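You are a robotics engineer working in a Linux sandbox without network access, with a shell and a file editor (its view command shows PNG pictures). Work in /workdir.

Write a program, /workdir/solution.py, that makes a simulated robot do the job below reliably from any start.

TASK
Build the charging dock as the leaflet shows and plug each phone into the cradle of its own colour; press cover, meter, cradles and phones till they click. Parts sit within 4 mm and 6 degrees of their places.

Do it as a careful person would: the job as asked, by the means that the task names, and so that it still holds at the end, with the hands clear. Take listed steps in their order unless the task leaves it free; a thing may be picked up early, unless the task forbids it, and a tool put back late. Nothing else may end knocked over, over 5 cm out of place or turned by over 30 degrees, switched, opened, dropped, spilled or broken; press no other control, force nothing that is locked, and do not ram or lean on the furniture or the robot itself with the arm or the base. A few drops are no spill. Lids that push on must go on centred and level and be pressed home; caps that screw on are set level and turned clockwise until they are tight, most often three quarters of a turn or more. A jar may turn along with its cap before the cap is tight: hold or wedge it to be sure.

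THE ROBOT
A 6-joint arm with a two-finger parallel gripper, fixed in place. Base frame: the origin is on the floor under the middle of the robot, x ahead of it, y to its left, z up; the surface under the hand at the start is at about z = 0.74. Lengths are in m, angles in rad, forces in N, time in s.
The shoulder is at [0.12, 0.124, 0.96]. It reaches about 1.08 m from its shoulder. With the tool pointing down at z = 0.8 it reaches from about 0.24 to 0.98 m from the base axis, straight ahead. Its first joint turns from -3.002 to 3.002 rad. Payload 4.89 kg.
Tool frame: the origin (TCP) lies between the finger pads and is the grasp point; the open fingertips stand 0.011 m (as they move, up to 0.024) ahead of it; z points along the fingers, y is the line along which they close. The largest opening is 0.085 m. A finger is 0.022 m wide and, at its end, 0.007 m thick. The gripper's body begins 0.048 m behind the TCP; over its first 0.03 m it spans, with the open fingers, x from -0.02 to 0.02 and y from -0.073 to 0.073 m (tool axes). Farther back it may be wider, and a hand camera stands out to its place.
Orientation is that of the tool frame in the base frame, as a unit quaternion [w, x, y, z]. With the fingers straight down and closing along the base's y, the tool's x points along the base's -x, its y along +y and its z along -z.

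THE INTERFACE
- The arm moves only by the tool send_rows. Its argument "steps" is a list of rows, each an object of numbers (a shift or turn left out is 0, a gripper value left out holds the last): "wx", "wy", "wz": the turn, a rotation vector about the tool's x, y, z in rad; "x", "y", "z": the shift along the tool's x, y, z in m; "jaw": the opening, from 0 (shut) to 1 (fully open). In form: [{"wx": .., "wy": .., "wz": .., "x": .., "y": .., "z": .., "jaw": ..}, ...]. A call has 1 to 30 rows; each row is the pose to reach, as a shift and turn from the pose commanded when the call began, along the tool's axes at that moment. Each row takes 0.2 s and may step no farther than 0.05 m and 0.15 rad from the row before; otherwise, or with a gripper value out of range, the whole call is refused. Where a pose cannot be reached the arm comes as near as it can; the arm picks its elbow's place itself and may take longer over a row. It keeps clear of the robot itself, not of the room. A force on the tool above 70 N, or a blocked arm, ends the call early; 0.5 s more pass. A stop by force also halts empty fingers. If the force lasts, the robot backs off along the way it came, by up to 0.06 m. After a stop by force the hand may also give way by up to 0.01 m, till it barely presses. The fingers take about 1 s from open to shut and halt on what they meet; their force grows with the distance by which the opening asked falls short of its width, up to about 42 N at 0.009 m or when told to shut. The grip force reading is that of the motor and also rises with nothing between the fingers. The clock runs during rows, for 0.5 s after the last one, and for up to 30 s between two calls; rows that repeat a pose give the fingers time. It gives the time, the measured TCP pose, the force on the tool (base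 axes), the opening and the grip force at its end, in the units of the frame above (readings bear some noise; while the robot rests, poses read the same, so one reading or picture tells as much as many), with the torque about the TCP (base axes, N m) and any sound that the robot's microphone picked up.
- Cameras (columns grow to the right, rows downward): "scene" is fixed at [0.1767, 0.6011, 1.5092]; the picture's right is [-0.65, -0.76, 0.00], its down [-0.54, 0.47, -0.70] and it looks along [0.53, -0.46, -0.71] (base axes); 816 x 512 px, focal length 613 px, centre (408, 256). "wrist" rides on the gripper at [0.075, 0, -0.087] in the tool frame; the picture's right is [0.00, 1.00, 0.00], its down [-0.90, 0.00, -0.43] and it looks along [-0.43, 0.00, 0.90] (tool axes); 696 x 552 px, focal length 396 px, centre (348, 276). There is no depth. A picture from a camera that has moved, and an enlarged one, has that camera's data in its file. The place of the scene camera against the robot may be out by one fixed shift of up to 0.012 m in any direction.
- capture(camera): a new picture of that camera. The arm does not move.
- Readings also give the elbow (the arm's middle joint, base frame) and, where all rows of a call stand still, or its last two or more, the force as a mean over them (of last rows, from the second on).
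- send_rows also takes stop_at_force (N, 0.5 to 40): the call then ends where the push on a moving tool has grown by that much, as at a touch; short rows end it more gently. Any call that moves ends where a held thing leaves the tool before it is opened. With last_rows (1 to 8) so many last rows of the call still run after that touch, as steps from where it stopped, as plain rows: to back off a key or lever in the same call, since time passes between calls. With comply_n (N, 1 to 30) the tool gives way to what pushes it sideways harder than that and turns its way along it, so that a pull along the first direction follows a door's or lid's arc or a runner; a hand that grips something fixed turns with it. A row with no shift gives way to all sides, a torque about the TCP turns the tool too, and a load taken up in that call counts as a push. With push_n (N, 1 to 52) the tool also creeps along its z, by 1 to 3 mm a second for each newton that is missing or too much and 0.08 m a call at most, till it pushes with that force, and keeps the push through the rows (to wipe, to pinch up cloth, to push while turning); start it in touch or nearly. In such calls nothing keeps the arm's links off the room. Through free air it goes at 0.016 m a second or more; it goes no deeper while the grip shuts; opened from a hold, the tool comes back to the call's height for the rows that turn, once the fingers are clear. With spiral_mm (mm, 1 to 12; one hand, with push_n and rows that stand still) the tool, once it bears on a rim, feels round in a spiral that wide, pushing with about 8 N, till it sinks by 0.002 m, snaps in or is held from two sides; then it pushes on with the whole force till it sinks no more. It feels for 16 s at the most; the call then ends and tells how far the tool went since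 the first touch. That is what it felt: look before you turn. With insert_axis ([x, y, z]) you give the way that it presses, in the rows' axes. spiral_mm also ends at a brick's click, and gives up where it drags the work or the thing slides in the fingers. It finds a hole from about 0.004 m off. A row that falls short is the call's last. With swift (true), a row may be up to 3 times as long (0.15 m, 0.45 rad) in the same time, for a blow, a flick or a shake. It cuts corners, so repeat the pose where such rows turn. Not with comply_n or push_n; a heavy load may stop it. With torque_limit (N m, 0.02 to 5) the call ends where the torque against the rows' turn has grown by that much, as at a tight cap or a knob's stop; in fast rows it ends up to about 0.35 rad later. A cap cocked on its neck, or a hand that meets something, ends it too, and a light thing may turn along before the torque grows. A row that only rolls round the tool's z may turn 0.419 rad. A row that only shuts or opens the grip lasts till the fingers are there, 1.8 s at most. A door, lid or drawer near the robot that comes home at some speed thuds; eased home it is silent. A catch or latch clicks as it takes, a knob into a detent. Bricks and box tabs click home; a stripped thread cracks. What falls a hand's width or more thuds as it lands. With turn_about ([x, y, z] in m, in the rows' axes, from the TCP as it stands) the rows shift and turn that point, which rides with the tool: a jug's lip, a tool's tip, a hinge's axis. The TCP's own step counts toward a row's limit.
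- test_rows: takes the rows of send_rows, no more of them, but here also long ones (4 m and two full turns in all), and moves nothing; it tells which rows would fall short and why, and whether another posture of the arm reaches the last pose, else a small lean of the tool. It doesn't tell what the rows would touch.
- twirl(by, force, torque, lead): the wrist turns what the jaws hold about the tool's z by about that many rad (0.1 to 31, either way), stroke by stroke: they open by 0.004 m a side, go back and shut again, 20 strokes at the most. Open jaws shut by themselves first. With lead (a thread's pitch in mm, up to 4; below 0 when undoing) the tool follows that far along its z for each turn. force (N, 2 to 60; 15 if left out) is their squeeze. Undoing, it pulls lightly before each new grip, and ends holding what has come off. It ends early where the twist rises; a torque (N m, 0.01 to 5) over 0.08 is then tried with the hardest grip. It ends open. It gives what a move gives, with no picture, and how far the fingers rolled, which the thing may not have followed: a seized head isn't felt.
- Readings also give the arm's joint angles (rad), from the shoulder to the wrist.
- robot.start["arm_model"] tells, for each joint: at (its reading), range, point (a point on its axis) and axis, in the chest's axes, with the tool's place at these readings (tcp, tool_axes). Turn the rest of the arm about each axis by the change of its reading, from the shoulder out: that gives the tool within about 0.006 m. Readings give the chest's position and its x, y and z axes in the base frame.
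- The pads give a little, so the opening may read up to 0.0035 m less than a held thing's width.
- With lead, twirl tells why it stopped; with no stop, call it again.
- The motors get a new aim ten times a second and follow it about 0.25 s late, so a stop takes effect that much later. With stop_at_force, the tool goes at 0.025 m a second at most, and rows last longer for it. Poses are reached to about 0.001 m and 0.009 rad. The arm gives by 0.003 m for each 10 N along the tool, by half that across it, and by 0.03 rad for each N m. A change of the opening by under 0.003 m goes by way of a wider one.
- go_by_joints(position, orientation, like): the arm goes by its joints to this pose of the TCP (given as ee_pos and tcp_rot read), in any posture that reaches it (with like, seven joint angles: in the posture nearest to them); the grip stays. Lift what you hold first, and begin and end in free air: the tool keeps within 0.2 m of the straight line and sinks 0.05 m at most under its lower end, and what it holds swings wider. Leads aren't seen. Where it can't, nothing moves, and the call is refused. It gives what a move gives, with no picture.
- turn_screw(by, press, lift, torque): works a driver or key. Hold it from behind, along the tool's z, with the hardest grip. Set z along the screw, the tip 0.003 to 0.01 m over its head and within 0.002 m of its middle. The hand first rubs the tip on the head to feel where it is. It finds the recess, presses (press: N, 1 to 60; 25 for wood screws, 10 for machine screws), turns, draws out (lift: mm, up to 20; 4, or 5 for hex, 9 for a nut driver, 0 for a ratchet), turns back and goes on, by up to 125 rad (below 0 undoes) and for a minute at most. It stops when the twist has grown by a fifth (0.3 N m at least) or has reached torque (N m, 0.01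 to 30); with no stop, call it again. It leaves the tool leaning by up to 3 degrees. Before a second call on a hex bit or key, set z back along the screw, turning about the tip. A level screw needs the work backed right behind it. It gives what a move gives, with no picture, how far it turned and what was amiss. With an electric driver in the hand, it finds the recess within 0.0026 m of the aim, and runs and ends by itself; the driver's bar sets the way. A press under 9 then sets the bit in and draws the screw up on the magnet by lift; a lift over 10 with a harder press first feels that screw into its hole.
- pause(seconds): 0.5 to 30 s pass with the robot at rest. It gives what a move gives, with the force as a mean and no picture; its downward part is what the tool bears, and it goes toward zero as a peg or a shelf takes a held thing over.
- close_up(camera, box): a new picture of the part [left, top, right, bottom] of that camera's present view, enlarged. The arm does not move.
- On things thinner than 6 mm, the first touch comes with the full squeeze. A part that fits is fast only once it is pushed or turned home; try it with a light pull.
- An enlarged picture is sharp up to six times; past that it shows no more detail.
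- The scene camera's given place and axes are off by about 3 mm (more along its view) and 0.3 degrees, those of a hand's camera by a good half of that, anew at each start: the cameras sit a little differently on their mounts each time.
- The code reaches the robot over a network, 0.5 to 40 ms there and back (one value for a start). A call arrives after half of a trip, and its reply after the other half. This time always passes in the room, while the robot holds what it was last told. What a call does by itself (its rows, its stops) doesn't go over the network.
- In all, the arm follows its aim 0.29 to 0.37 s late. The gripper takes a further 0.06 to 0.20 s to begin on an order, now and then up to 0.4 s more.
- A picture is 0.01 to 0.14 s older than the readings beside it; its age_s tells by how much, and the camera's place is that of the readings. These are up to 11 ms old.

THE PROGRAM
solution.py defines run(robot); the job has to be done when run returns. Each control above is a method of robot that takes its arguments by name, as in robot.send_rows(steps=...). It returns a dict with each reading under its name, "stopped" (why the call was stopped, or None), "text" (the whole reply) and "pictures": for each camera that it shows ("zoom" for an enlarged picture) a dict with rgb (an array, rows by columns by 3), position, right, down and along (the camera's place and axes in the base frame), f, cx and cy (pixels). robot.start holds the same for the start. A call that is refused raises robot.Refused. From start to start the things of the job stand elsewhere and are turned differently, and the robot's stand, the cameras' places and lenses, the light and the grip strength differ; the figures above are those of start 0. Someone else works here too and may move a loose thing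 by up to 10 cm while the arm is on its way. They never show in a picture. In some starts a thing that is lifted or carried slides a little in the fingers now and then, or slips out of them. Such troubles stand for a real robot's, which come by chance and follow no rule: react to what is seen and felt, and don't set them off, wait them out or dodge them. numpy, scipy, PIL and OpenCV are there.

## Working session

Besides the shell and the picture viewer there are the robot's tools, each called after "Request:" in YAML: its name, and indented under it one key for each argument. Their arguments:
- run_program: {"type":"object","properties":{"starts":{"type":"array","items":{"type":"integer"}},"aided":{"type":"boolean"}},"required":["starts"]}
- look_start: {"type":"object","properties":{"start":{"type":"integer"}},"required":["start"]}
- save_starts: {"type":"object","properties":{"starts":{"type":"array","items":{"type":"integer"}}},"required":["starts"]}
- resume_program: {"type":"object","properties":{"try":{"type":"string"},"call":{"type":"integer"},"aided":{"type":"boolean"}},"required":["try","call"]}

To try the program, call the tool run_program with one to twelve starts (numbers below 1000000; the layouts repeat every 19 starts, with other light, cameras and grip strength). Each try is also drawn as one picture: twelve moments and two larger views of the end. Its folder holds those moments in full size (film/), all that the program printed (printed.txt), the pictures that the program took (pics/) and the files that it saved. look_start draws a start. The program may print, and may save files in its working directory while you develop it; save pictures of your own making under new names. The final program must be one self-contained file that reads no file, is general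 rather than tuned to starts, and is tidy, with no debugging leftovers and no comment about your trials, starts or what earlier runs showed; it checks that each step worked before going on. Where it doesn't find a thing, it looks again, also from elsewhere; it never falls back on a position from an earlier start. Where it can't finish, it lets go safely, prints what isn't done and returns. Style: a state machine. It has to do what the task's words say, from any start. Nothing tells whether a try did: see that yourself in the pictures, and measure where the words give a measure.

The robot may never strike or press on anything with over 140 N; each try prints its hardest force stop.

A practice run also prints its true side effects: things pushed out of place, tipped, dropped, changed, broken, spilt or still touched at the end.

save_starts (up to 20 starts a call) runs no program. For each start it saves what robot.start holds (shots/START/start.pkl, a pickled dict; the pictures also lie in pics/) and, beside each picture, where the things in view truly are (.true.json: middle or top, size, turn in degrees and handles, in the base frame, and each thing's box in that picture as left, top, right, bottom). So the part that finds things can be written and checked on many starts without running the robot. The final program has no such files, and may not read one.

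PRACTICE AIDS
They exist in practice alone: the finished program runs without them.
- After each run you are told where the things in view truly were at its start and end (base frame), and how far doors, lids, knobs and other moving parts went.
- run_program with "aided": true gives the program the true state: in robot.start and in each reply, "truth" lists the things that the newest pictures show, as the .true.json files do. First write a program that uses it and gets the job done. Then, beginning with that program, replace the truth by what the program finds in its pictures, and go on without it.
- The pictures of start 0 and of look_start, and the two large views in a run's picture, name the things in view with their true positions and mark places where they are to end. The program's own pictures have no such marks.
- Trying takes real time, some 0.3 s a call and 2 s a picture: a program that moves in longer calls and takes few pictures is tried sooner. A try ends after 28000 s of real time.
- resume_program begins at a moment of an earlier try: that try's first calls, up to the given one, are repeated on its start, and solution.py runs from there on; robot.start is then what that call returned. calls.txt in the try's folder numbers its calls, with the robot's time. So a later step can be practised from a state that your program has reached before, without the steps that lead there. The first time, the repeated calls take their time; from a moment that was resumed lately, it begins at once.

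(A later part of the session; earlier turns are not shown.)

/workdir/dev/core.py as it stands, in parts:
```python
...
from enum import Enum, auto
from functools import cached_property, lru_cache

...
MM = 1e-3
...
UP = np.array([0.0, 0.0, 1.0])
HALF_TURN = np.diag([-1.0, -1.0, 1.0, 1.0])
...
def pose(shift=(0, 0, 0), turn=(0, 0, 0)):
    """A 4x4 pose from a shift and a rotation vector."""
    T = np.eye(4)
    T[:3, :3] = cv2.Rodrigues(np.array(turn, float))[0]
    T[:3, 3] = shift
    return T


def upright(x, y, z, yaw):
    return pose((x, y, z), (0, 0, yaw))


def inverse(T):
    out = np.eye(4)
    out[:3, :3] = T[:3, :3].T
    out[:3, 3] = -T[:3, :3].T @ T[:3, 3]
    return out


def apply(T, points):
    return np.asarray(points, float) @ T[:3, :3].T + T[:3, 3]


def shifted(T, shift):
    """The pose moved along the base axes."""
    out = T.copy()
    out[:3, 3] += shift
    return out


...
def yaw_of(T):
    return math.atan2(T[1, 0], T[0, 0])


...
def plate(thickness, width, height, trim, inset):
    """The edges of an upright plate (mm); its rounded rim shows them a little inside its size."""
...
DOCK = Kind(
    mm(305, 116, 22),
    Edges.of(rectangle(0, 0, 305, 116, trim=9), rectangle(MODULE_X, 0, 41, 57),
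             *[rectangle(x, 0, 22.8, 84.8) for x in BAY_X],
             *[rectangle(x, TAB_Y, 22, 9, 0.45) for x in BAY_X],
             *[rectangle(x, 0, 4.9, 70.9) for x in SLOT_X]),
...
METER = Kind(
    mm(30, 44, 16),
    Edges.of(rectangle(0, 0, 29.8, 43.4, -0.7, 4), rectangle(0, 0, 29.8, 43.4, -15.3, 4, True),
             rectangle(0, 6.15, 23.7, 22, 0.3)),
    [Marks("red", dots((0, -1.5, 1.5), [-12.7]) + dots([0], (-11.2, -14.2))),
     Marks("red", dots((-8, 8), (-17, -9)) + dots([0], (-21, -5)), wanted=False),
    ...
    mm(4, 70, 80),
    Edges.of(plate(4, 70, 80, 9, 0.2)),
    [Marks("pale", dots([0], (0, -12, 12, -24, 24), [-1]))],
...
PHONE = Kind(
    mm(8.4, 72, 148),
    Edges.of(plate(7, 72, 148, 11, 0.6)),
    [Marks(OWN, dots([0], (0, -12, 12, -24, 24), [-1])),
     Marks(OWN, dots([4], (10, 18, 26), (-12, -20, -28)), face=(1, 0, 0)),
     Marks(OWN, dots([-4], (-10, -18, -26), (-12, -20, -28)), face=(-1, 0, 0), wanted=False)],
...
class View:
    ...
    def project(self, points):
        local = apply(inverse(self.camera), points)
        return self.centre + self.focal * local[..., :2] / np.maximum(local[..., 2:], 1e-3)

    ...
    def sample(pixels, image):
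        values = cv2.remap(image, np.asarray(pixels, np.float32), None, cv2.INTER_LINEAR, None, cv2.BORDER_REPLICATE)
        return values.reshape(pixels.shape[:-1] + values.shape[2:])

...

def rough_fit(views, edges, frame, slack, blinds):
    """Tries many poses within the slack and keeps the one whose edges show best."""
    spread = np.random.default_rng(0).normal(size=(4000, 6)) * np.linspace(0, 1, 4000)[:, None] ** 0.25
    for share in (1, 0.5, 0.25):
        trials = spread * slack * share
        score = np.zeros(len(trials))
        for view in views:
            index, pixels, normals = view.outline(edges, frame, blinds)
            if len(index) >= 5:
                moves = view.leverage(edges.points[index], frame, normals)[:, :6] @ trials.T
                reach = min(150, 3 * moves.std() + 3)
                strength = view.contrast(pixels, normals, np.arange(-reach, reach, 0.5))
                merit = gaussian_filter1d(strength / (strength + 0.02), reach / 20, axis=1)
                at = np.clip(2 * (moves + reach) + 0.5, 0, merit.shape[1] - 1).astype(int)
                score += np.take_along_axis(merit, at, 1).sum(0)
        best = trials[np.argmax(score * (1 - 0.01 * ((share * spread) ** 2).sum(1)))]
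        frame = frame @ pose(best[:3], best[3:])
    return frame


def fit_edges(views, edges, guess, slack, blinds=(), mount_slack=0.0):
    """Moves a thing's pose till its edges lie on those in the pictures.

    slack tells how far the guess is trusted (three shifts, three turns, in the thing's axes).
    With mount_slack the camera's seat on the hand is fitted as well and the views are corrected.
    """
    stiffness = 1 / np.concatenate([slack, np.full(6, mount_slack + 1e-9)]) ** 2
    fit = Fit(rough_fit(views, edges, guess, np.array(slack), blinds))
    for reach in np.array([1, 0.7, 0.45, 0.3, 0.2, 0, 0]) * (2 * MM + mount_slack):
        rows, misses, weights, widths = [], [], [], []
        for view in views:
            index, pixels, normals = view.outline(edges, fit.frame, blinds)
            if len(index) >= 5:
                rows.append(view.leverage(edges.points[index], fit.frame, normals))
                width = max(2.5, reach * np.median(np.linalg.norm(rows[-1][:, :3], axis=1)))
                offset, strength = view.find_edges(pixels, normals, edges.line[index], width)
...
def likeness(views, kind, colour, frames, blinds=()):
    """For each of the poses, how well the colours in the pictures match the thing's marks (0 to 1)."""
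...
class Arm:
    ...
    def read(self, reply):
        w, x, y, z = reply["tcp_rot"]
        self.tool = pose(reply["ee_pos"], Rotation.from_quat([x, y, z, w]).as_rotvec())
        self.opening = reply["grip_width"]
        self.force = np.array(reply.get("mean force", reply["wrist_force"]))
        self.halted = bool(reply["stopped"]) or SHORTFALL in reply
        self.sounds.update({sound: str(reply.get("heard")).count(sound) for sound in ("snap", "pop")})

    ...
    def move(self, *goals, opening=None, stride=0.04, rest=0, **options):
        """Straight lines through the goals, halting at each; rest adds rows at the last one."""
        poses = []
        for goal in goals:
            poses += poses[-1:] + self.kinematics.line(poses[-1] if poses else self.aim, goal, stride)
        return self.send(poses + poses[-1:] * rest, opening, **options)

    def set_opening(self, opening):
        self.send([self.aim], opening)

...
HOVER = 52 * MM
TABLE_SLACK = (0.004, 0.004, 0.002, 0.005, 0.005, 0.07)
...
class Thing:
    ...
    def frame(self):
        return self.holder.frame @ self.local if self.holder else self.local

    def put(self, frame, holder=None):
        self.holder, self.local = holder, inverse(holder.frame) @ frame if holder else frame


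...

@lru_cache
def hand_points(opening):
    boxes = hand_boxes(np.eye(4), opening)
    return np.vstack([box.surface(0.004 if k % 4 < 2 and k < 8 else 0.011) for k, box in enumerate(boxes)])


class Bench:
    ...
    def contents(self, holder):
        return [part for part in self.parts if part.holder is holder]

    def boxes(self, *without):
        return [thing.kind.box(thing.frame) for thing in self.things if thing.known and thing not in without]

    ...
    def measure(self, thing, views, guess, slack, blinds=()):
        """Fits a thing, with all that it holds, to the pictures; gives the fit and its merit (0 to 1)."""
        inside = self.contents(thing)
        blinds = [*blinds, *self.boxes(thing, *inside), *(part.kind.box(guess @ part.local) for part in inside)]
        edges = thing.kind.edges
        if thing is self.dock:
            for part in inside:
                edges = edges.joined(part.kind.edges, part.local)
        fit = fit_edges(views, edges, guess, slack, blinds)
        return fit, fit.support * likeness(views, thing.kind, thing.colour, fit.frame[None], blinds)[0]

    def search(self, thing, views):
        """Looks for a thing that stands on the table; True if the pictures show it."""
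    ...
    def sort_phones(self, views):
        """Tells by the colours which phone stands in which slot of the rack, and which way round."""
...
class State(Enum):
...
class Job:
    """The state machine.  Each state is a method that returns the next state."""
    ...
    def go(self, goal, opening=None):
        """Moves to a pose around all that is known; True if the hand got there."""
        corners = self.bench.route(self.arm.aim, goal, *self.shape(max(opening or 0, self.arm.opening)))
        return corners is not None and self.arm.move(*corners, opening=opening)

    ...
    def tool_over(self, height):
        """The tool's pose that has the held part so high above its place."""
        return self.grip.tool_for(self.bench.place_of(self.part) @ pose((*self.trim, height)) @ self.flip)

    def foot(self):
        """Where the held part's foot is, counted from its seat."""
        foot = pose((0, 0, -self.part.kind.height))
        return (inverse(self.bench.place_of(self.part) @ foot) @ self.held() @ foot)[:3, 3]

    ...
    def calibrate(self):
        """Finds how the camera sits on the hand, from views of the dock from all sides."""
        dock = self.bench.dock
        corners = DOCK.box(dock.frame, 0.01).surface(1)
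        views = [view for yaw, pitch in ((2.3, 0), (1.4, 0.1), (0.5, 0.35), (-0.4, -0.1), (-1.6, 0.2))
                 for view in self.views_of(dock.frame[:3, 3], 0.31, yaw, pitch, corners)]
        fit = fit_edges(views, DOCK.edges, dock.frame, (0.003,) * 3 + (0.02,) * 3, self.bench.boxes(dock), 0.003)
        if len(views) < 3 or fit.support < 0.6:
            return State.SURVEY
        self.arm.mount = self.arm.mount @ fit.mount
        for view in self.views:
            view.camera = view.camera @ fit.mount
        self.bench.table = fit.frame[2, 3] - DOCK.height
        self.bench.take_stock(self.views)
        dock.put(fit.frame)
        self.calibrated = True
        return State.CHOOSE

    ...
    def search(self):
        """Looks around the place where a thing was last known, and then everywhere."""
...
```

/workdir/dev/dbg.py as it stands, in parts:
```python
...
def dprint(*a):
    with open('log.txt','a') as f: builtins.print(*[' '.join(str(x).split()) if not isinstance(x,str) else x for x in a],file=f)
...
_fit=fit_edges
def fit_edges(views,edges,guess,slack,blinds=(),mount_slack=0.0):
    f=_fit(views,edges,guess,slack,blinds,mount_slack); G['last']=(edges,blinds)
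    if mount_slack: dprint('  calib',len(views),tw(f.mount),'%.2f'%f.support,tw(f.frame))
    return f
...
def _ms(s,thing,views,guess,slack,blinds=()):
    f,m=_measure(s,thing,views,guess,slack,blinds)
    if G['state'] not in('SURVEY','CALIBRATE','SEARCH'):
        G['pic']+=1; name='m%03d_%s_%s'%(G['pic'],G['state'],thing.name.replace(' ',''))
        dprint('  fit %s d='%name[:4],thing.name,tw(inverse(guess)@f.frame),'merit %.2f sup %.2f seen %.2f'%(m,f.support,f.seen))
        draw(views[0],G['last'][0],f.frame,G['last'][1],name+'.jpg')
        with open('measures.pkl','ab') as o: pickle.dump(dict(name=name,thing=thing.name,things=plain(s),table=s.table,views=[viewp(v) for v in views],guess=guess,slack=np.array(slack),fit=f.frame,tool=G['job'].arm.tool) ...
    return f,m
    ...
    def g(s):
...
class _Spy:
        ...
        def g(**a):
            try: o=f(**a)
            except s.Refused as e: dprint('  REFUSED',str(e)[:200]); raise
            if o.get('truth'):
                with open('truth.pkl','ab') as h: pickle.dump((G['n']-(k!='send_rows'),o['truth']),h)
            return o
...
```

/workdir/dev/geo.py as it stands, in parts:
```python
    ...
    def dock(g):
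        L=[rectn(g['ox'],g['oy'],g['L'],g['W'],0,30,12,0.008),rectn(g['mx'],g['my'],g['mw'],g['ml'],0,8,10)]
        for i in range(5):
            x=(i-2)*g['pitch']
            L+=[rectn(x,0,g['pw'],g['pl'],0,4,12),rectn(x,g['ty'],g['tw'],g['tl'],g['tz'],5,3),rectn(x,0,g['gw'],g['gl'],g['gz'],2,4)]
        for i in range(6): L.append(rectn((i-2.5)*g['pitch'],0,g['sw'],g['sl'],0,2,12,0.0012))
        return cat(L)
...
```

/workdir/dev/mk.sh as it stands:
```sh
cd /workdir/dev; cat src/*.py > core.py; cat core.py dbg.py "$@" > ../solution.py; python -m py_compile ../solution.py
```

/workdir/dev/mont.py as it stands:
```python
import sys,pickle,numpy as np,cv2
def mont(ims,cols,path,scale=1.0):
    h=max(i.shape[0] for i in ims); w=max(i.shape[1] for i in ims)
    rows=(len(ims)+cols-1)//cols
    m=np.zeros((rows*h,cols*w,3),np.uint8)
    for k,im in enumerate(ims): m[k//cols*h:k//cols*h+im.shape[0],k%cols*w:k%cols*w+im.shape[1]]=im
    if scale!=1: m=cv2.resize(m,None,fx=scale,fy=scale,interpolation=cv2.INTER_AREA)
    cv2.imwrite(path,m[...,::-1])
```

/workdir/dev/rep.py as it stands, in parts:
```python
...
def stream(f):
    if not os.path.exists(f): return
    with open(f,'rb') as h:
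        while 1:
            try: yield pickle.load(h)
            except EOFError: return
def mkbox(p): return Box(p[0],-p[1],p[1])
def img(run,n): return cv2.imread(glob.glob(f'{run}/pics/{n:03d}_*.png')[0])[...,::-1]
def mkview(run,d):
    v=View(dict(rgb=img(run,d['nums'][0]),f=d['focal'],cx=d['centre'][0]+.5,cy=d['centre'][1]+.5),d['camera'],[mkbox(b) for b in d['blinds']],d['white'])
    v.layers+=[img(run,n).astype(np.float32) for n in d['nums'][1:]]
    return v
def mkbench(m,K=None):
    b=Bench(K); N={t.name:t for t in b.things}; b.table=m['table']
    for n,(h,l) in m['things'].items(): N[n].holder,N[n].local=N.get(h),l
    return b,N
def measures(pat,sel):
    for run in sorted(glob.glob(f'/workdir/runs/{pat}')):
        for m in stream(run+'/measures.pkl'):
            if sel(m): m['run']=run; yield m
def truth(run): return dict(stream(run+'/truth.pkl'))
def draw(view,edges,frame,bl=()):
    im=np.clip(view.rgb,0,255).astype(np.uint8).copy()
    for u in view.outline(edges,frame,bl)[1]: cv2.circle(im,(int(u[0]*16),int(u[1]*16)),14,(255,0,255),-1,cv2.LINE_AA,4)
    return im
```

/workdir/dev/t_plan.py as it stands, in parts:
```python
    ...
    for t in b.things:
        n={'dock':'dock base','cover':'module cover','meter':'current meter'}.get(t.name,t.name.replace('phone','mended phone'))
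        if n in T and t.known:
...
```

```bash
cd /workdir/dev; python - <<'E'
s=open('rep.py').read()
s=s.replace("def img(run,n): return cv2.imread(glob.glob(f'{run}/pics/{n:03d}_*.png')[0])[...,::-1]",'''@lru_cache
def picmap(run):
    calls=[int(l.split()[0]) for l in open(run+'/calls.txt') if 'capture' in l or 'close_up' in l]
    pics=sorted(glob.glob(run+'/pics/*.png'),key=lambda p:int(os.path.basename(p).split('_')[0]))[2:]
    return dict(zip(calls[::-1],pics[::-1]))
def img(run,n): return cv2.imread(picmap(run)[n])[...,::-1]''')
open('rep.py','w').write(s)
E
rm /tmp/s.png; python - <<'E'
from rep import *
from mont import mont
ims=[]
for pat,nm in(('020_start44','m110'),('020_start44','ALIGN_purplephone'),('020_start1','ALIGN_redphone'),('020_start46','ALIGN_bluephone')):
    m=next(measures(pat,lambda m:nm in m['name'])); v=mkview(m['run'],m['views'][0])
    for l in v.layers: ims.append(np.clip(255*(l/255)**0.75,0,255).astype(np.uint8)[10:430,90:610])
mont(ims,4,'/tmp/s.png',0.9)
E
```

```text
(no output)
```

View /tmp/s.png

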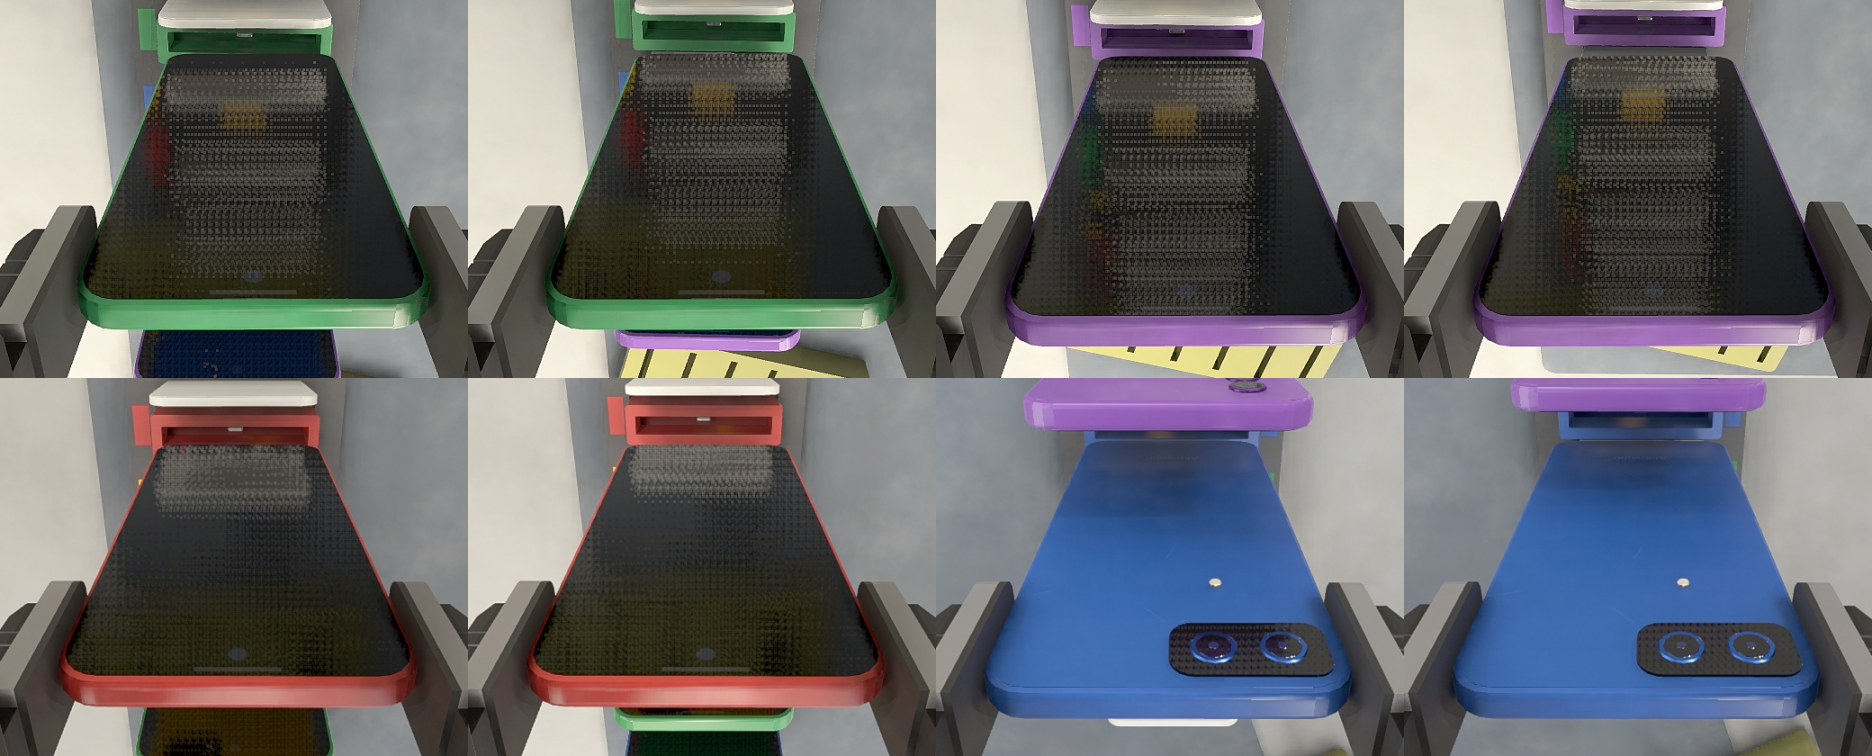

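```bash
cd /workdir/dev; cat > t_prof.py <<'E'
from rep import *
import collections
from scipy.signal import find_peaks
R=collections.defaultdict(list)
for run in sorted(glob.glob('/workdir/runs/020_start*')):
    if run.endswith('44'): continue
    loc=None;seen=set()
    for m in stream(run+'/measures.pkl'):
        if 'phone' not in m['thing']: continue
        if 'LOCATE' in m['name']: loc=m; seen.discard(m['thing']); locs=(locs+[m])[-2:] if 'locs' in dir() else [m]; continue
        if 'ALIGN' not in m['name'] or m['thing'] in seen: continue
        seen.add(m['thing']); b,N=mkbench(m); F=N[m['thing']].frame
        up=upright(*F[:2,3],b.phone_rack.frame[2,3]+.119,yaw_of(F))
        G=m['guess']@inverse(F)@up; v=mkview(run,m['views'][0]); side=1 if apply(inverse(G),v.eye)[0]>0 else -1
        def prof(f,ts,ds):
            P=np.array([[f(t,d) for d in ds] for t in ts])*MM; px=v.project(apply(G,P))
            s=[]
            for l in v.layers:
                p=v.sample(px,l).mean(0); s.append(np.linalg.norm(gaussian_filter1d(p,1.2,axis=0,order=1),axis=1))
            s=np.min(s,0); k=find_peaks(s,height=.25*s.max())[0]; k=sorted(k[np.argsort(-s[k])][:3]); return ' '.join('%.1f(%.0f)'%(ds[i],s[i]) for i in k)
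        ds=np.arange(32,40,.1)
        print(run[-7:],m['thing'][:3],'back' if side>0 else 'scrn','L',prof(lambda t,d:(4*side,d,t),np.arange(-60,-35,2),ds),'R',prof(lambda t,d:(4*side,-d,t),np.arange(-60,-35,2),ds),
          '| top',prof(lambda t,d:(d*side,t,0),np.arange(-20,20,2),np.arange(-8,9,.1)),'| foot',prof(lambda t,d:(d*side,t,-148),np.arange(-20,20,2),np.arange(0,8,.1)))
E
python t_prof.py
```

```text
_start0 pur scrn L 34.7(28) 35.4(26) R 34.6(24) 35.3(37) | top -2.4(15) 3.9(18) 5.4(37) | foot 3.2(2) 3.7(3) 5.1(7)
_start0 blu scrn L 34.4(22) 35.1(26) R 35.4(17) 36.0(38) | top -2.4(38) 4.0(18) 5.2(31) | foot 1.0(2) 3.6(3) 7.5(4)
_start0 gre scrn L 34.7(25) 35.5(31) R 34.6(21) 35.3(42) | top -3.0(20) 3.5(19) 5.0(30) | foot 5.6(20)
_start0 yel scrn L 33.8(45) 34.6(12) R 34.2(37) 34.9(19) | top -3.4(35) 3.0(23) 4.3(54) | foot 2.5(8) 3.3(2) 5.8(3)
_start0 red scrn L 34.0(24) 34.7(22) R 34.6(20) 35.3(32) | top -3.1(17) 3.4(16) 4.8(27) | foot 2.9(4) 5.2(9)
_start1 pur scrn L 34.2(23) 35.0(14) R 34.3(25) 35.0(27) | top -1.2(22) 6.3(33) | foot 4.6(4) 6.1(1)
_start1 blu scrn L 34.3(20) 35.0(19) R 35.3(20) 36.0(39) | top -0.8(9) -0.2(11) 6.8(31) | foot 5.6(2) 5.9(2) 6.5(6)
_start1 gre scrn L 32.1(10) 32.7(12) R 35.6(21) 36.3(27) | top -1.9(17) 3.3(9) 5.7(20) | foot 1.4(1) 3.2(3) 6.9(1)
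_start1 yel scrn L 33.2(41) 34.0(14) R 34.6(45) 35.4(12) | top -2.5(43) 5.2(52) | foot 0.9(3) 3.4(9) 3.9(3)
_start1 red scrn L 35.3(21) 36.1(13) R 34.2(22) 34.9(26) | top -0.6(33) 0.1(15) 6.9(32) | foot 4.5(3) 4.8(3) 5.3(5)
_start2 pur scrn L 33.8(15) 34.4(8) R 34.8(12) 35.6(12) | top -0.9(7) 4.6(5) 6.9(14) | foot 3.4(2) 6.5(5)
_start2 blu scrn L 34.4(14) 35.1(10) R 34.7(10) 35.4(17) | top -0.2(8) 0.2(7) 7.5(15) | foot 0.7(2) 3.8(2) 5.6(1)
_start2 gre scrn L 33.9(14) 34.6(8) R 33.8(11) 34.5(12) | top -1.6(9) -1.2(6) 6.1(14) | foot 2.2(3) 5.4(4) 6.9(1)
_start2 yel scrn L 34.6(25) 35.5(9) R 33.4(23) 34.2(9) | top -3.0(16) 5.0(29) | foot 2.4(5) 2.6(5) 6.6(6)
_start2 red scrn L 34.3(14) 35.0(23) R 34.3(11) 34.9(21) | top -2.3(12) -1.8(7) 5.7(17) | foot 2.7(2) 6.3(7)
start42 pur scrn L 34.8(21) 35.6(8) R 34.5(21) 35.2(11) | top -1.1(9) -0.5(7) 6.4(23) | foot 4.7(10) 5.3(3) 6.5(3)
start42 blu scrn L 34.7(17) 35.4(9) R 35.1(17) 35.8(13) | top -1.7(11) -1.1(5) 5.9(20) | foot 5.1(11) 7.5(8)
start42 gre scrn L 33.0(17) 33.7(5) R 34.8(17) 35.5(10) | top -2.3(11) -1.7(5) 5.3(19) | foot 3.2(6) 5.6(4) 5.9(5)
start45 pur scrn L 33.6(23) 35.0(6) 35.4(7) R 35.6(28) 36.4(8) | top -1.2(9) 6.4(35) | foot 5.0(4)
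start45 blu scrn L 33.9(19) 34.6(26) R 35.9(25) 36.6(12) | top -1.3(10) 6.3(32) | foot 5.2(12) 6.7(7)
start45 gre scrn L 33.0(20) 33.7(24) R 34.7(27) 35.5(10) | top -2.4(24) 5.1(28) | foot 3.5(1) 4.0(1) 7.6(3)
start45 yel scrn L 33.1(36) 33.9(12) R 35.4(46) 36.3(20) | top -3.1(40) 4.6(47) | foot 4.0(17) 4.4(7)
start45 red scrn L 33.3(21) 34.0(25) R 36.1(26) 36.9(14) | top -1.7(30) 5.9(28) | foot 1.2(2) 5.0(7) 6.6(5)
start46 pur scrn L 34.6(23) R 34.8(22) 35.5(41) | top -1.5(38) 6.1(32) | foot 1.6(3) 5.2(4) 5.9(5)
start46 blu back L 35.0(3) 35.6(11) R 33.9(6) 34.5(23) | top -2.3(13) 5.5(5) 8.0(13) | foot 2.1(4) 3.0(5) 7.7(3)
start46 gre scrn L 33.6(22) 34.4(11) R 35.0(19) 35.7(35) | top -2.1(29) 3.2(10) 5.6(24) | foot 1.6(2) 3.3(3) 4.3(2)
start46 yel back L 35.4(11) 36.0(26) R 33.8(12) | top -3.2(24) 4.5(16) 8.0(14) | foot 1.6(2) 3.4(2) 3.8(6)
start46 red scrn L 33.8(19) 34.5(10) R 34.7(12) 35.3(23) | top -3.3(25) -2.6(10) 4.4(27) | foot 1.5(2) 3.9(2) 5.0(2)
```

```bash
cd /workdir/dev; cat > ed.py <<'E'
def sub(path,a,b):
    path='/workdir/dev/src/'+{1:'10_geometry',2:'20_shapes',3:'30_vision',4:'40_arm',5:'50_bench',6:'60_job'}[path]+'.py'
    s=open(path).read(); assert s.count(a)==1,(path,a,s.count(a)); open(path,'w').write(s.replace(a,b))
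E
cat > t_meas.py <<'E'
from rep import *
import sys,collections,re
from mont import mont
pat,rx=sys.argv[1:3]; D=collections.defaultdict(list); TR={}; last=None; bad=[]
TN={'dock':'dock base','cover':'module cover','meter':'current meter'}
def best_of(group):
    m=group[0]; b,N=mkbench(m); vs=[mkview(m['run'],d) for d in m['views']]; t=N[m['thing']]
    f,mer=max((b.measure(t,vs,g['guess'],g['slack']) for g in group),key=lambda o:o[1])
    T=TR.setdefault(m['run'],None) or truth(m['run']); TR[m['run']]=T
    n='divider' if 'div' in t.name else TN.get(t.name,t.name.replace('phone','mended phone')); c=apply(f.frame,(0,0,-t.kind.height/2))
    tr=[np.array(x['centre']) for x in T.get(m['views'][0]['nums'][0],[]) if x['name']==n]
    e=(c-min(tr,key=lambda p:math.dist(p,c)))@f.frame[:3,:3]*1000 if tr else np.full(3,np.nan)
    side=1 if apply(inverse(f.frame),vs[0].eye)[0]>0 else -1
    lean=-(f.frame[2,0])*1000*side; e[0]*=side
    key=m['name'].split('_')[1],n.split()[-1]+(' back' if side>0 and t.kind is PHONE else '')
    D[key].append(([*e,lean,mer,f.support],m['run'][-7:]+':'+m['name'][:4]))
    if mer<0.6 and t.kind is not DOCK: im=draw(vs[0],t.kind.edges,f.frame); cv2.putText(im,D[key][-1][1]+' %.2f'%mer,(5,25),0,.8,(255,255,0),2); bad.append((mer,im))
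group=[]
for m in measures(pat,lambda m:re.search(rx,m['name'])):
    if group and (m['run'],m['thing'],m['views'][0]['nums'])!=(group[0]['run'],group[0]['thing'],group[0]['views'][0]['nums']): best_of(group); group=[]
    group.append(m)
best_of(group)
import warnings; warnings.simplefilter('ignore')
for k in sorted(D):
    A=np.array([v for v,_ in D[k]]); A[np.nan_to_num(abs(A[:,:3])).max(1)>12,:4]=np.nan; o=np.argsort(A[:,4])
    print(*k,len(A),'err/lean mean',np.nanmean(A[:,:4],0),'sd',np.nanstd(A[:,:4],0),'merit %.2f'%np.median(A[:,4]),' '.join('%.2f(%s)'%(A[i,4],D[k][i][1]) for i in o[:3]))
if bad: mont([b[1] for b in sorted(bad,key=lambda b:b[0])[:9]],3,'/tmp/s.png',0.7)
E
export OMP_NUM_THREADS=1; time python t_meas.py '020_start*' 'phone|divider' | sed 's/  */ /g'
python - <<'E'
from ed import sub
sub(2,"plate(7, 72, 148, 11, 0.6)","plate(7.8, 72, 148, 11, 1.15)")
sub(2,"plate(4, 70, 80, 9, 0.2)","plate(4, 70, 80, 9, 0.5)")
sub(3,'''def rough_fit(views, edges, frame, slack, blinds):
    """Tries many poses within the slack and keeps the one whose edges show best."""''','''def rough_fit(views, edges, frame, slack, blinds, judge):
    """Tries many poses within the slack and keeps the one whose edges show best and which the judge likes."""''')
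sub(3,'''        best = trials[np.argmax(score * (1 - 0.01 * ((share * spread) ** 2).sum(1)))]
        frame = frame @ pose(best[:3], best[3:])
''','''        score *= 1 - 0.01 * ((share * spread) ** 2).sum(1)
        best = np.argsort(-score)[:300]
        frames = np.array([frame @ pose(trial[:3], trial[3:]) for trial in trials[best]])
        frame = frames[np.argmax(score[best] * (1 + judge(frames)))]
''')
sub(3,"def fit_edges(views, edges, guess, slack, blinds=(), mount_slack=0.0):","def fit_edges(views, edges, guess, slack, blinds, judge=lambda frames: 0, mount_slack=0.0):")
sub(3,"np.array(slack), blinds))","np.array(slack), blinds, judge))")
sub(5,'''        fit = fit_edges(views, edges, guess, slack, blinds)
        return fit, fit.support * likeness(views, thing.kind, thing.colour, fit.frame[None], blinds)[0]
''','''        judge = partial(likeness, views, thing.kind, thing.colour, blinds=blinds)
        fit = fit_edges(views, edges, guess, slack, blinds, judge)
        return fit, fit.support * judge(fit.frame[None])[0]
''')
sub(1,"cached_property, lru_cache","cached_property, lru_cache, partial")
sub(6,'''        fit = fit_edges(views, DOCK.edges, dock.frame, (0.003,) * 3 + (0.02,) * 3, self.bench.boxes(dock), 0.003)
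''','''        slack = (0.003,) * 3 + (0.02,) * 3
        fit = fit_edges(views, DOCK.edges, dock.frame, slack, self.bench.boxes(dock), mount_slack=0.003)
''')
s=open('dbg.py').read()
s=s.replace("def fit_edges(views,edges,guess,slack,blinds=(),mount_slack=0.0):\n    f=_fit(views,edges,guess,slack,blinds,mount_slack)","def fit_edges(views,edges,guess,slack,blinds,*a,mount_slack=0.0):\n    f=_fit(views,edges,guess,slack,blinds,*a,mount_slack=mount_slack)")
open('dbg.py','w').write(s)
E
sh mk.sh; time python t_meas.py '020_start*' 'phone|divider' | sed 's/  */ /g'
```

```text
ALIGN divider 47 err/lean mean [-0.2 0. -0.5 -1. ] sd [ 0.4 0.4 1.1 18.7] merit 0.91 0.71(start44:m083) 0.72(_start0:m082) 0.78(start44:m059)
ALIGN phone 31 err/lean mean [ -1. -0.2 -2. -11.2] sd [ 0.6 0.4 2.3 23.1] merit 0.70 0.58(_start2:m114) 0.61(_start1:m099) 0.65(_start0:m105)
ALIGN phone back 2 err/lean mean [-0.1 -0.2 -2. -5.9] sd [0. 0. 0. 8.6] merit 0.67 0.62(start46:m113) 0.72(start46:m099)
CHECK divider 47 err/lean mean [ 0.1 -0. -0.4 6.7] sd [ 0.4 0.4 1.3 13.9] merit 0.96 0.03(_start2:m067) 0.03(start42:m079) 0.04(start42:m067)
CHECK phone 31 err/lean mean [-1.4 0.1 -2. 9.3] sd [0.3 0.4 1.1 7.5] merit 0.72 0.63(start42:m101) 0.64(start45:m102) 0.64(start42:m108)
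CHECK phone back 2 err/lean mean [ 0. -0.2 -0.2 7.5] sd [0. 0. 0. 4.5] merit 0.78 0.78(start46:m116) 0.79(start46:m102)
LOCATE divider 57 err/lean mean [-0. -0.1 0.3 14.1] sd [ 0.4 0.4 1.5 30.6] merit 0.97 0.06(start41:m056) 0.06(start41:m087) 0.08(start41:m082)
LOCATE phone 40 err/lean mean [-0.7 -0.2 -0.3 9.9] sd [0.4 0.3 1.3 9. ] merit 0.70 0.01(start42:m113) 0.03(start42:m111) 0.08(start42:m119)
LOCATE phone back 23 err/lean mean [-0.9 -0. -0.1 13.6] sd [0.4 0.3 1.7 2.3] merit 0.83 0.06(start42:m115) 0.08(start42:m121) 0.08(start42:m123)
ALIGN divider 47 err/lean mean [ 0.4 0. 0.5 -0.1] sd [ 0.4 0.3 1.1 18.6] merit 0.91 0.70(_start0:m082) 0.70(start41:m052) 0.76(start44:m077)
ALIGN phone 31 err/lean mean [ -0.3 -0.1 -1.2 -12.9] sd [ 0.5 0.4 1.3 11.8] merit 0.80 0.62(_start2:m114) 0.62(_start0:m105) 0.67(_start1:m099)
ALIGN phone back 2 err/lean mean [ 0.5 0. -0.9 0.1] sd [0. 0. 0. 8.4] merit 0.81 0.77(start46:m113) 0.86(start46:m099)
CHECK divider 47 err/lean mean [ 0.8 -0.1 0.1 2.8] sd [ 0.6 0.4 1.8 14.6] merit 0.95 0.03(start42:m067) 0.05(start42:m079) 0.76(_start2:m085)
CHECK phone 31 err/lean mean [-0.6 0.1 -1.3 5. ] sd [0.3 0.4 1. 7.2] merit 0.85 0.82(_start1:m093) 0.82(start44:m095) 0.83(_start0:m092)
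CHECK phone back 2 err/lean mean [ 0.9 -0.1 0.1 5.9] sd [0. 0. 0. 5.4] merit 0.78 0.78(start46:m102) 0.79(start46:m116)
LOCATE divider 57 err/lean mean [ 0.6 -0.1 0.8 3. ] sd [ 0.4 0.4 1.6 30.1] merit 0.95 0.08(start41:m083) 0.08(start41:m088) 0.08(start41:m089)
LOCATE phone 38 err/lean mean [-0.2 -0.2 -0.4 2.2] sd [0.4 0.3 1.3 8. ] merit 0.83 0.02(start42:m113) 0.65(_start0:m111) 0.69(_start0:m109)
LOCATE phone back 25 err/lean mean [-0.2 0. 0.4 6.3] sd [0.5 0.3 1.7 4.6] merit 0.64 0.03(start42:m111) 0.27(start42:m123) 0.27(start42:m121)
real	0m39.816s
user	0m37.559s
sys	0m2.306s

real	0m52.032s
user	0m48.986s
sys	0m3.211s
```

```bash
cd /workdir/runs; awk '/LOCATE meter/,/LOCATE purple cradle/' 020_start1/log.txt | awk '/AIM/,0' | cut -c1-110;  awk '/LOCATE meter/,/LOCATE purple cradle/' 020_start45/log.txt | awk '/PRESS/,0' | cut -c1-110; grep -h -B3 -A1 "snap, pop" 020_start2/log.txt 020_start42/log.txt | cut -c1-110 | head -40; awk '/LOCATE blue phone/,/LOCATE green phone/' 020_start0/log.txt | head -18 | cut -c1-130
```

```text
[79 t=120] AIM 
  cmd [ 0. -0. 10.5] is [-0.6 0. 11.1] [6 1 1] F [ 0.1 0.3 -0.3]
[80 t=121] PRESS 
  cmd [ 0.4 -0. 4. ] is [0.3 0.1 3.9] [6 1 1] F [-0.6 0.4 0. ]
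  >> 82 ['heard: snap, pop']
  cmd [ 0.4 -0. 1. ] is [ 0.8 -0.8 1. ] [2 1 1] F [-0.6 0.5 -0.2]
[84 t=126] CHECK 
  fit m017 d= dock [ 0. -0.5 -0.1 1.4 0.1 -3.9] merit 0.78 sup 0.92 seen 0.49
  fit m018 d= meter [ 0.7 -0.2 0.9 -1.2 -0.8 2.3] merit 0.98 sup 1.00 seen 0.63
[85 t=126] MEND 
  at [674.7 76.4 876.7] [0. 0.2 0.9]
  at [674. 77. 819.7] [0.3 0.1 0.6]
  at [674. 76.7 815.9] [-0.5 0. -0.1]
  >> 89 ['heard: snap']
  at [674.5 77.1 816. ] [1.5 0.1 2.8]
  at [674.6 76.5 875.5] [ 0.2 -0.1 -0.1]
[90 t=134] LOCATE purple cradle
[78 t=134] PRESS 
  cmd [-0.2 -0.1 4. ] is [0.1 0.2 4.2] [-6 0 -1] F [ 0. -0.5 0.3]
  >> 80 ['heard: snap, pop']
  cmd [-0.2 -0.1 1. ] is [-0.1 0.2 1. ] [-4 -1 -1] F [ 0.5 -1.2 0.4]
[82 t=139] CHECK 
  fit m017 d= dock [ 0.1 -0.2 -0.3 -1. 0.2 4. ] merit 0.83 sup 1.00 seen 0.31
  fit m018 d= meter [ 0.2 0.1 0.7 1.9 0.6 -3.8] merit 0.95 sup 0.97 seen 0.63
[83 t=139] MEND 
  at [707.5 226.3 876. ] [-0.3 0.3 0.1]
  at [707.2 226. 820.1] [-0.2 -0.4 0. ]
  at [707.4 226. 816. ] [-0.5 -0.5 -0.3]
  at [707.5 226. 815.9] [-0.3 0. 2. ]
  >> 88 ['heard: snap']
  at [707.9 225.8 816. ] [ 1.9 -0.8 5.6]
  at [707.8 226. 875.9] [-0.2 0.1 0.5]
[89 t=150] LOCATE purple cradle
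  cmd [-0.2 0. -0.5] is [ 0.1 0.4 -0.3] [ 2 -3 -4] F [ 0. -0.2 -1.3]
  cmd [-0.2 0. -2. ] is [ 0.1 0.1 -1.8] [ 2 -3 -4] F [-0. -0.3 -0.7]
  cmd [-0.2 0. -3.5] is [ 0.1 0.1 -2. ] [ 2 -3 -4] F [-0. -0.1 2.2]
  >> 345 ['heard: snap, pop']
  cmd [-0.2 0. -5. ] is [ 0.4 0.2 -2.9] [ 0 -7 -4] F [0.7 0.1 4.9]
--
  cmd [ 0.8 0.5 -0.5] is [ 0.1 0.1 -0.1] [-3 0 0] F [ 0.5 0.1 -1.4]
  cmd [ 0.8 0.5 -2. ] is [ 0. -0. -1.5] [-3 0 0] F [ 0.2 -0.1 -0.8]
  cmd [ 0.8 0.5 -3.5] is [ 0. -0. -1.8] [-3 0 0] F [ 0.2 -0.1 1.9]
  >> 378 ['heard: snap, pop']
  cmd [ 0.8 0.5 -5. ] is [ 0.3 0. -2.9] [-1 0 0] F [-0.3 -0.7 5.8]
--
  cmd [0.7 0.3 1. ] is [0.1 0. 1. ] [ 0 0 -1] F [ 0.9 0. -1.9]
  cmd [ 0.9 0.3 -0.5] is [-0.1 -0.2 -0.3] [ 0 0 -1] F [ 0.3 -0. -1.8]
  cmd [ 0.9 0.3 -2. ] is [ 0. -0.2 -1.5] [ 0 0 -1] F [ 0.2 -0.4 -0.2]
  >> 408 ['heard: snap, pop']
  cmd [ 0.9 0.3 -3.5] is [ 0.2 -0.1 -2.6] [-1 2 -1] F [ 0.4 -1.1 1.5]
--
  cmd [ 0.4 -0.6 1. ] is [ 0.1 -0.3 1. ] [ 3 -2 -5] F [ 0.7 -0. -1.6]
  cmd [ 0.5 -0.6 -0.5] is [ 0.1 -0.3 -0.5] [ 3 -2 -5] F [ 0.1 -0.3 -1.5]
  cmd [ 0.5 -0.6 -2. ] is [ 0.4 0. -1. ] [-1 1 -5] F [-0.2 -0.9 1.3]
  >> 441 ['heard: snap, pop']
  cmd [ 0.5 -0.8 -3.5] is [ 0.1 -0.2 -2. ] [-1 3 -5] F [-0.1 -0.3 2.9]
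--
  cmd [-1.8 0.3 -2. ] is [ 0.3 -0.2 0.5] [5 0 4] F [ 0. 0.2 -1.6]
  cmd [-1.8 0.3 -3.5] is [ 0.4 -0.1 -1. ] [5 0 4] F [ 0.1 0.3 -1.8]
  cmd [-1.8 0.3 -5. ] is [ 0.5 -0.2 -1.7] [5 0 4] F [ 0.1 0.3 -0. ]
  >> 444 ['heard: snap, pop']
  cmd [-1.8 0.3 -6.5] is [-0.2 0. -2.8] [ 5 -2 4] F [0.1 1.9 2.5]
[367 t=502] LOCATE blue phone
  fit m093 d= blue phone [ 0.3 1. -0.6 0.9 -11.6 0.7] merit 0.69 sup 0.80 seen 0.44
  fit m094 d= blue phone [-0.3 -1. -0.6 -0.9 11.6 0.7] merit 0.13 sup 0.80 seen 0.44
  grip w 72 yaw 179 roll -0.00 pitch -0.01 at [803.6 487.2 895.2]
[369 t=506] GRASP 
  grip 72.1 F 41 [0. 0.1 1.4]
[373 t=513] CARRY 
[373 t=513] PARK 
  at [800. 486.6 936.6] [ 0.3 -0.5 -2.1]
  >> 375 ["stopped in row 2: the force on the tool changed by as much as was asked; the commanded pose now lies on the row's line,
  at [800.4 486.5 883.7] [ 0.7 -0.4 0.5]
  at [800.4 486.6 883.7] [0.1 0. 0.1]
  at [800.4 487.8 935.3] [-0.1 0.7 0.7]
[377 t=521] LOCATE blue phone
  fit m095 d= blue phone [ 0.8 0.6 -0.2 -0.2 5. 2.6] merit 0.68 sup 0.83 seen 0.46
  fit m096 d= blue phone [-0.8 -0.6 -0.2 0.2 -5. 2.7] merit 0.13 sup 0.83 seen 0.46
  grip w 72 yaw 179 roll -0.00 pitch 0.13 at [802.7 486.6 895. ]
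[379 t=523] GRASP 
```

```bash
cd /workdir/dev; python - <<'E'
from ed import sub
sub(2,"plate(7.8, 72, 148, 11, 1.15)","plate(7.8, 72, 148, 11, 1.2)")
sub(2,"plate(4, 70, 80, 9, 0.5)","plate(4, 70, 80, 9, 0.3)")
sub(2,"    play: float = 1.2 * MM\n","    hover: float = 52 * MM\n    play: float = 1.2 * MM\n")
sub(2,"sink=20 * MM, play=2.5 * MM, clicks=True)","sink=20 * MM, hover=100 * MM, play=2.5 * MM, clicks=True, least_merit=0.5)")
sub(5,"RACK_SLACK = (0.003, 0.0015, 0.001, 0.008, 0.03, 0.015)","SLOT_SLACK = (0.003, 0.0015, 0.001, 0.008, 0.03, 0.015)")
sub(5,"SEATED_SLACK = (0.002, 0.0015, 0.0015, 0.015, 0.02, 0.015)\n","")
sub(6,"RACK_SLACK","SLOT_SLACK"); sub(6,"SEATED_SLACK","SLOT_SLACK")
sub(5,"shifted(put, UP * (part.kind.sink + HOVER))","shifted(put, UP * (part.kind.sink + part.kind.hover))")
sub(5,'''        if merit > kind.least_merit:
            thing.put(fit.frame)
        return''','''        if merit > kind.least_merit:
            flipped = kind.symmetric and thing.known and fit.frame[:3, 0] @ thing.frame[:3, 0] < 0
            thing.put(fit.frame @ HALF_TURN if flipped else fit.frame)
        return''')
sub(5,'''    def take_stock(self, views):
        """Brings the places of all that stands on the table up to date."""
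        for thing in self.things:
            if thing.holder:
                continue
            if thing.known:
                fit, merit = self.measure(thing, views, thing.frame, TABLE_SLACK)
                if merit > thing.kind.least_merit:
                    thing.put(fit.frame)
                    continue
            if self.search(thing, views) and thing is self.phone_rack and self.contents(thing):
                self.sort_phones(views)
''','''    def update(self, thing, views):
        """Finds a thing on the table, where it was or else anywhere in the pictures; True if they show it."""
        fit, merit = self.measure(thing, views, thing.frame, TABLE_SLACK) if thing.known else (None, 0)
        if merit > thing.kind.least_merit:
            thing.put(fit.frame)
        elif not self.search(thing, views):
            return False
        if thing is self.phone_rack and self.contents(thing):
            self.sort_phones(views)
        return True

    def take_stock(self, views):
        for thing in self.things:
            if not thing.holder:
                self.update(thing, views)
''')
sub(6,'''            if views and bench.search(thing, views):
                if thing is bench.phone_rack:
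                    bench.sort_phones(views)
                return State.CHOOSE
        thing.put(None)
''','''            if len(views) > bool(self.sought.holder) and bench.update(thing, views):
                return State.CHOOSE
        thing.put(None)
''')
sub(6,"arrived = self.go(self.tool_over(self.part.kind.sink + HOVER))","arrived = self.go(self.tool_over(self.part.kind.sink + self.part.kind.hover))")
sub(6,"arm.move(self.tool_over(part.kind.sink + HOVER), stride=0.015)","arm.move(self.tool_over(part.kind.sink + part.kind.hover), stride=0.015)")
sub(6,"self.tool_over(part.kind.sink + 0.6 * HOVER)","self.tool_over(part.kind.sink + part.kind.hover - 20 * MM)")
sub(5,"1.5 * (kind is PHONE and quarter > 0)","0.3 * (kind is PHONE and quarter > 0)")
E
cat > exp8.py <<'E'
_press=Job.press
def _xp(s):
    arm,kind=s.arm,s.part.kind
    if kind not in(PHONE,METER): return _press(s)
    G['state']='PRESS'; var=('fast','light','touch')[(s.bench.parts.index(s.part)+int(s.bench.dock.frame[0,3]*100))%3]
    dprint('[%d t=%.0f] PRESS'%(G['n']-1,G['t']),var); snaps=arm.sounds['snap']; pops=arm.sounds['pop']
    lever=math.dist(apply(s.grip.hold,(0,0,-kind.height)),(0,0,0)); give=0.7*(0.15*MM+0.03*lever**2)
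    def res(r):
        dprint('  RESULT',s.part.name.split()[-1],var,'snap',arm.sounds['snap']-snaps,'pop',arm.sounds['pop']-pops,arm.force); return r
    for h in np.arange(kind.sink-3.5*MM,2*MM,-4*MM):
        arm.move(s.tool_over(h),rest=2)
        if arm.force[2]-s.weight>9 and s.foot()[2]>kind.sink/2+MM: return State.AIM
        side=(arm.force@s.bench.dock.frame[:3,:3])[:2]; s.trim=s.trim+give*(side-np.clip(side,-.5,.5))
    if arm.sounds['snap']>snaps: return res(State.RELEASE)
    if var=='fast':
        h=-5*MM if kind is PHONE else -3*MM
        arm.move(s.tool_over(h),rest=1)
    elif var=='touch':
        for h in np.arange(3,-6,-.8)*MM:
            arm.move(s.tool_over(h),rest=3)
            if arm.sounds['snap']>snaps: var='touch-early'; break
            if arm.force[2]-s.weight>1.2: h-=6*MM; arm.move(s.tool_over(h),rest=1); break
    else:
        arm.set_opening(arm.opening-2*MM); dprint('  light %.1f F %.1f'%(arm.opening*1000,arm.reply['gripper_force'])); h=2.5*MM
    for h in np.arange(h-1.5*MM,-12*MM,-1.5*MM):
        if arm.sounds['snap']>snaps or arm.force[2]-s.weight>18: break
        arm.move(s.tool_over(h),rest=2)
    return res(State.RELEASE)
Job.press=_xp
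E
sh mk.sh exp8.py
```

```text
(no output)
```

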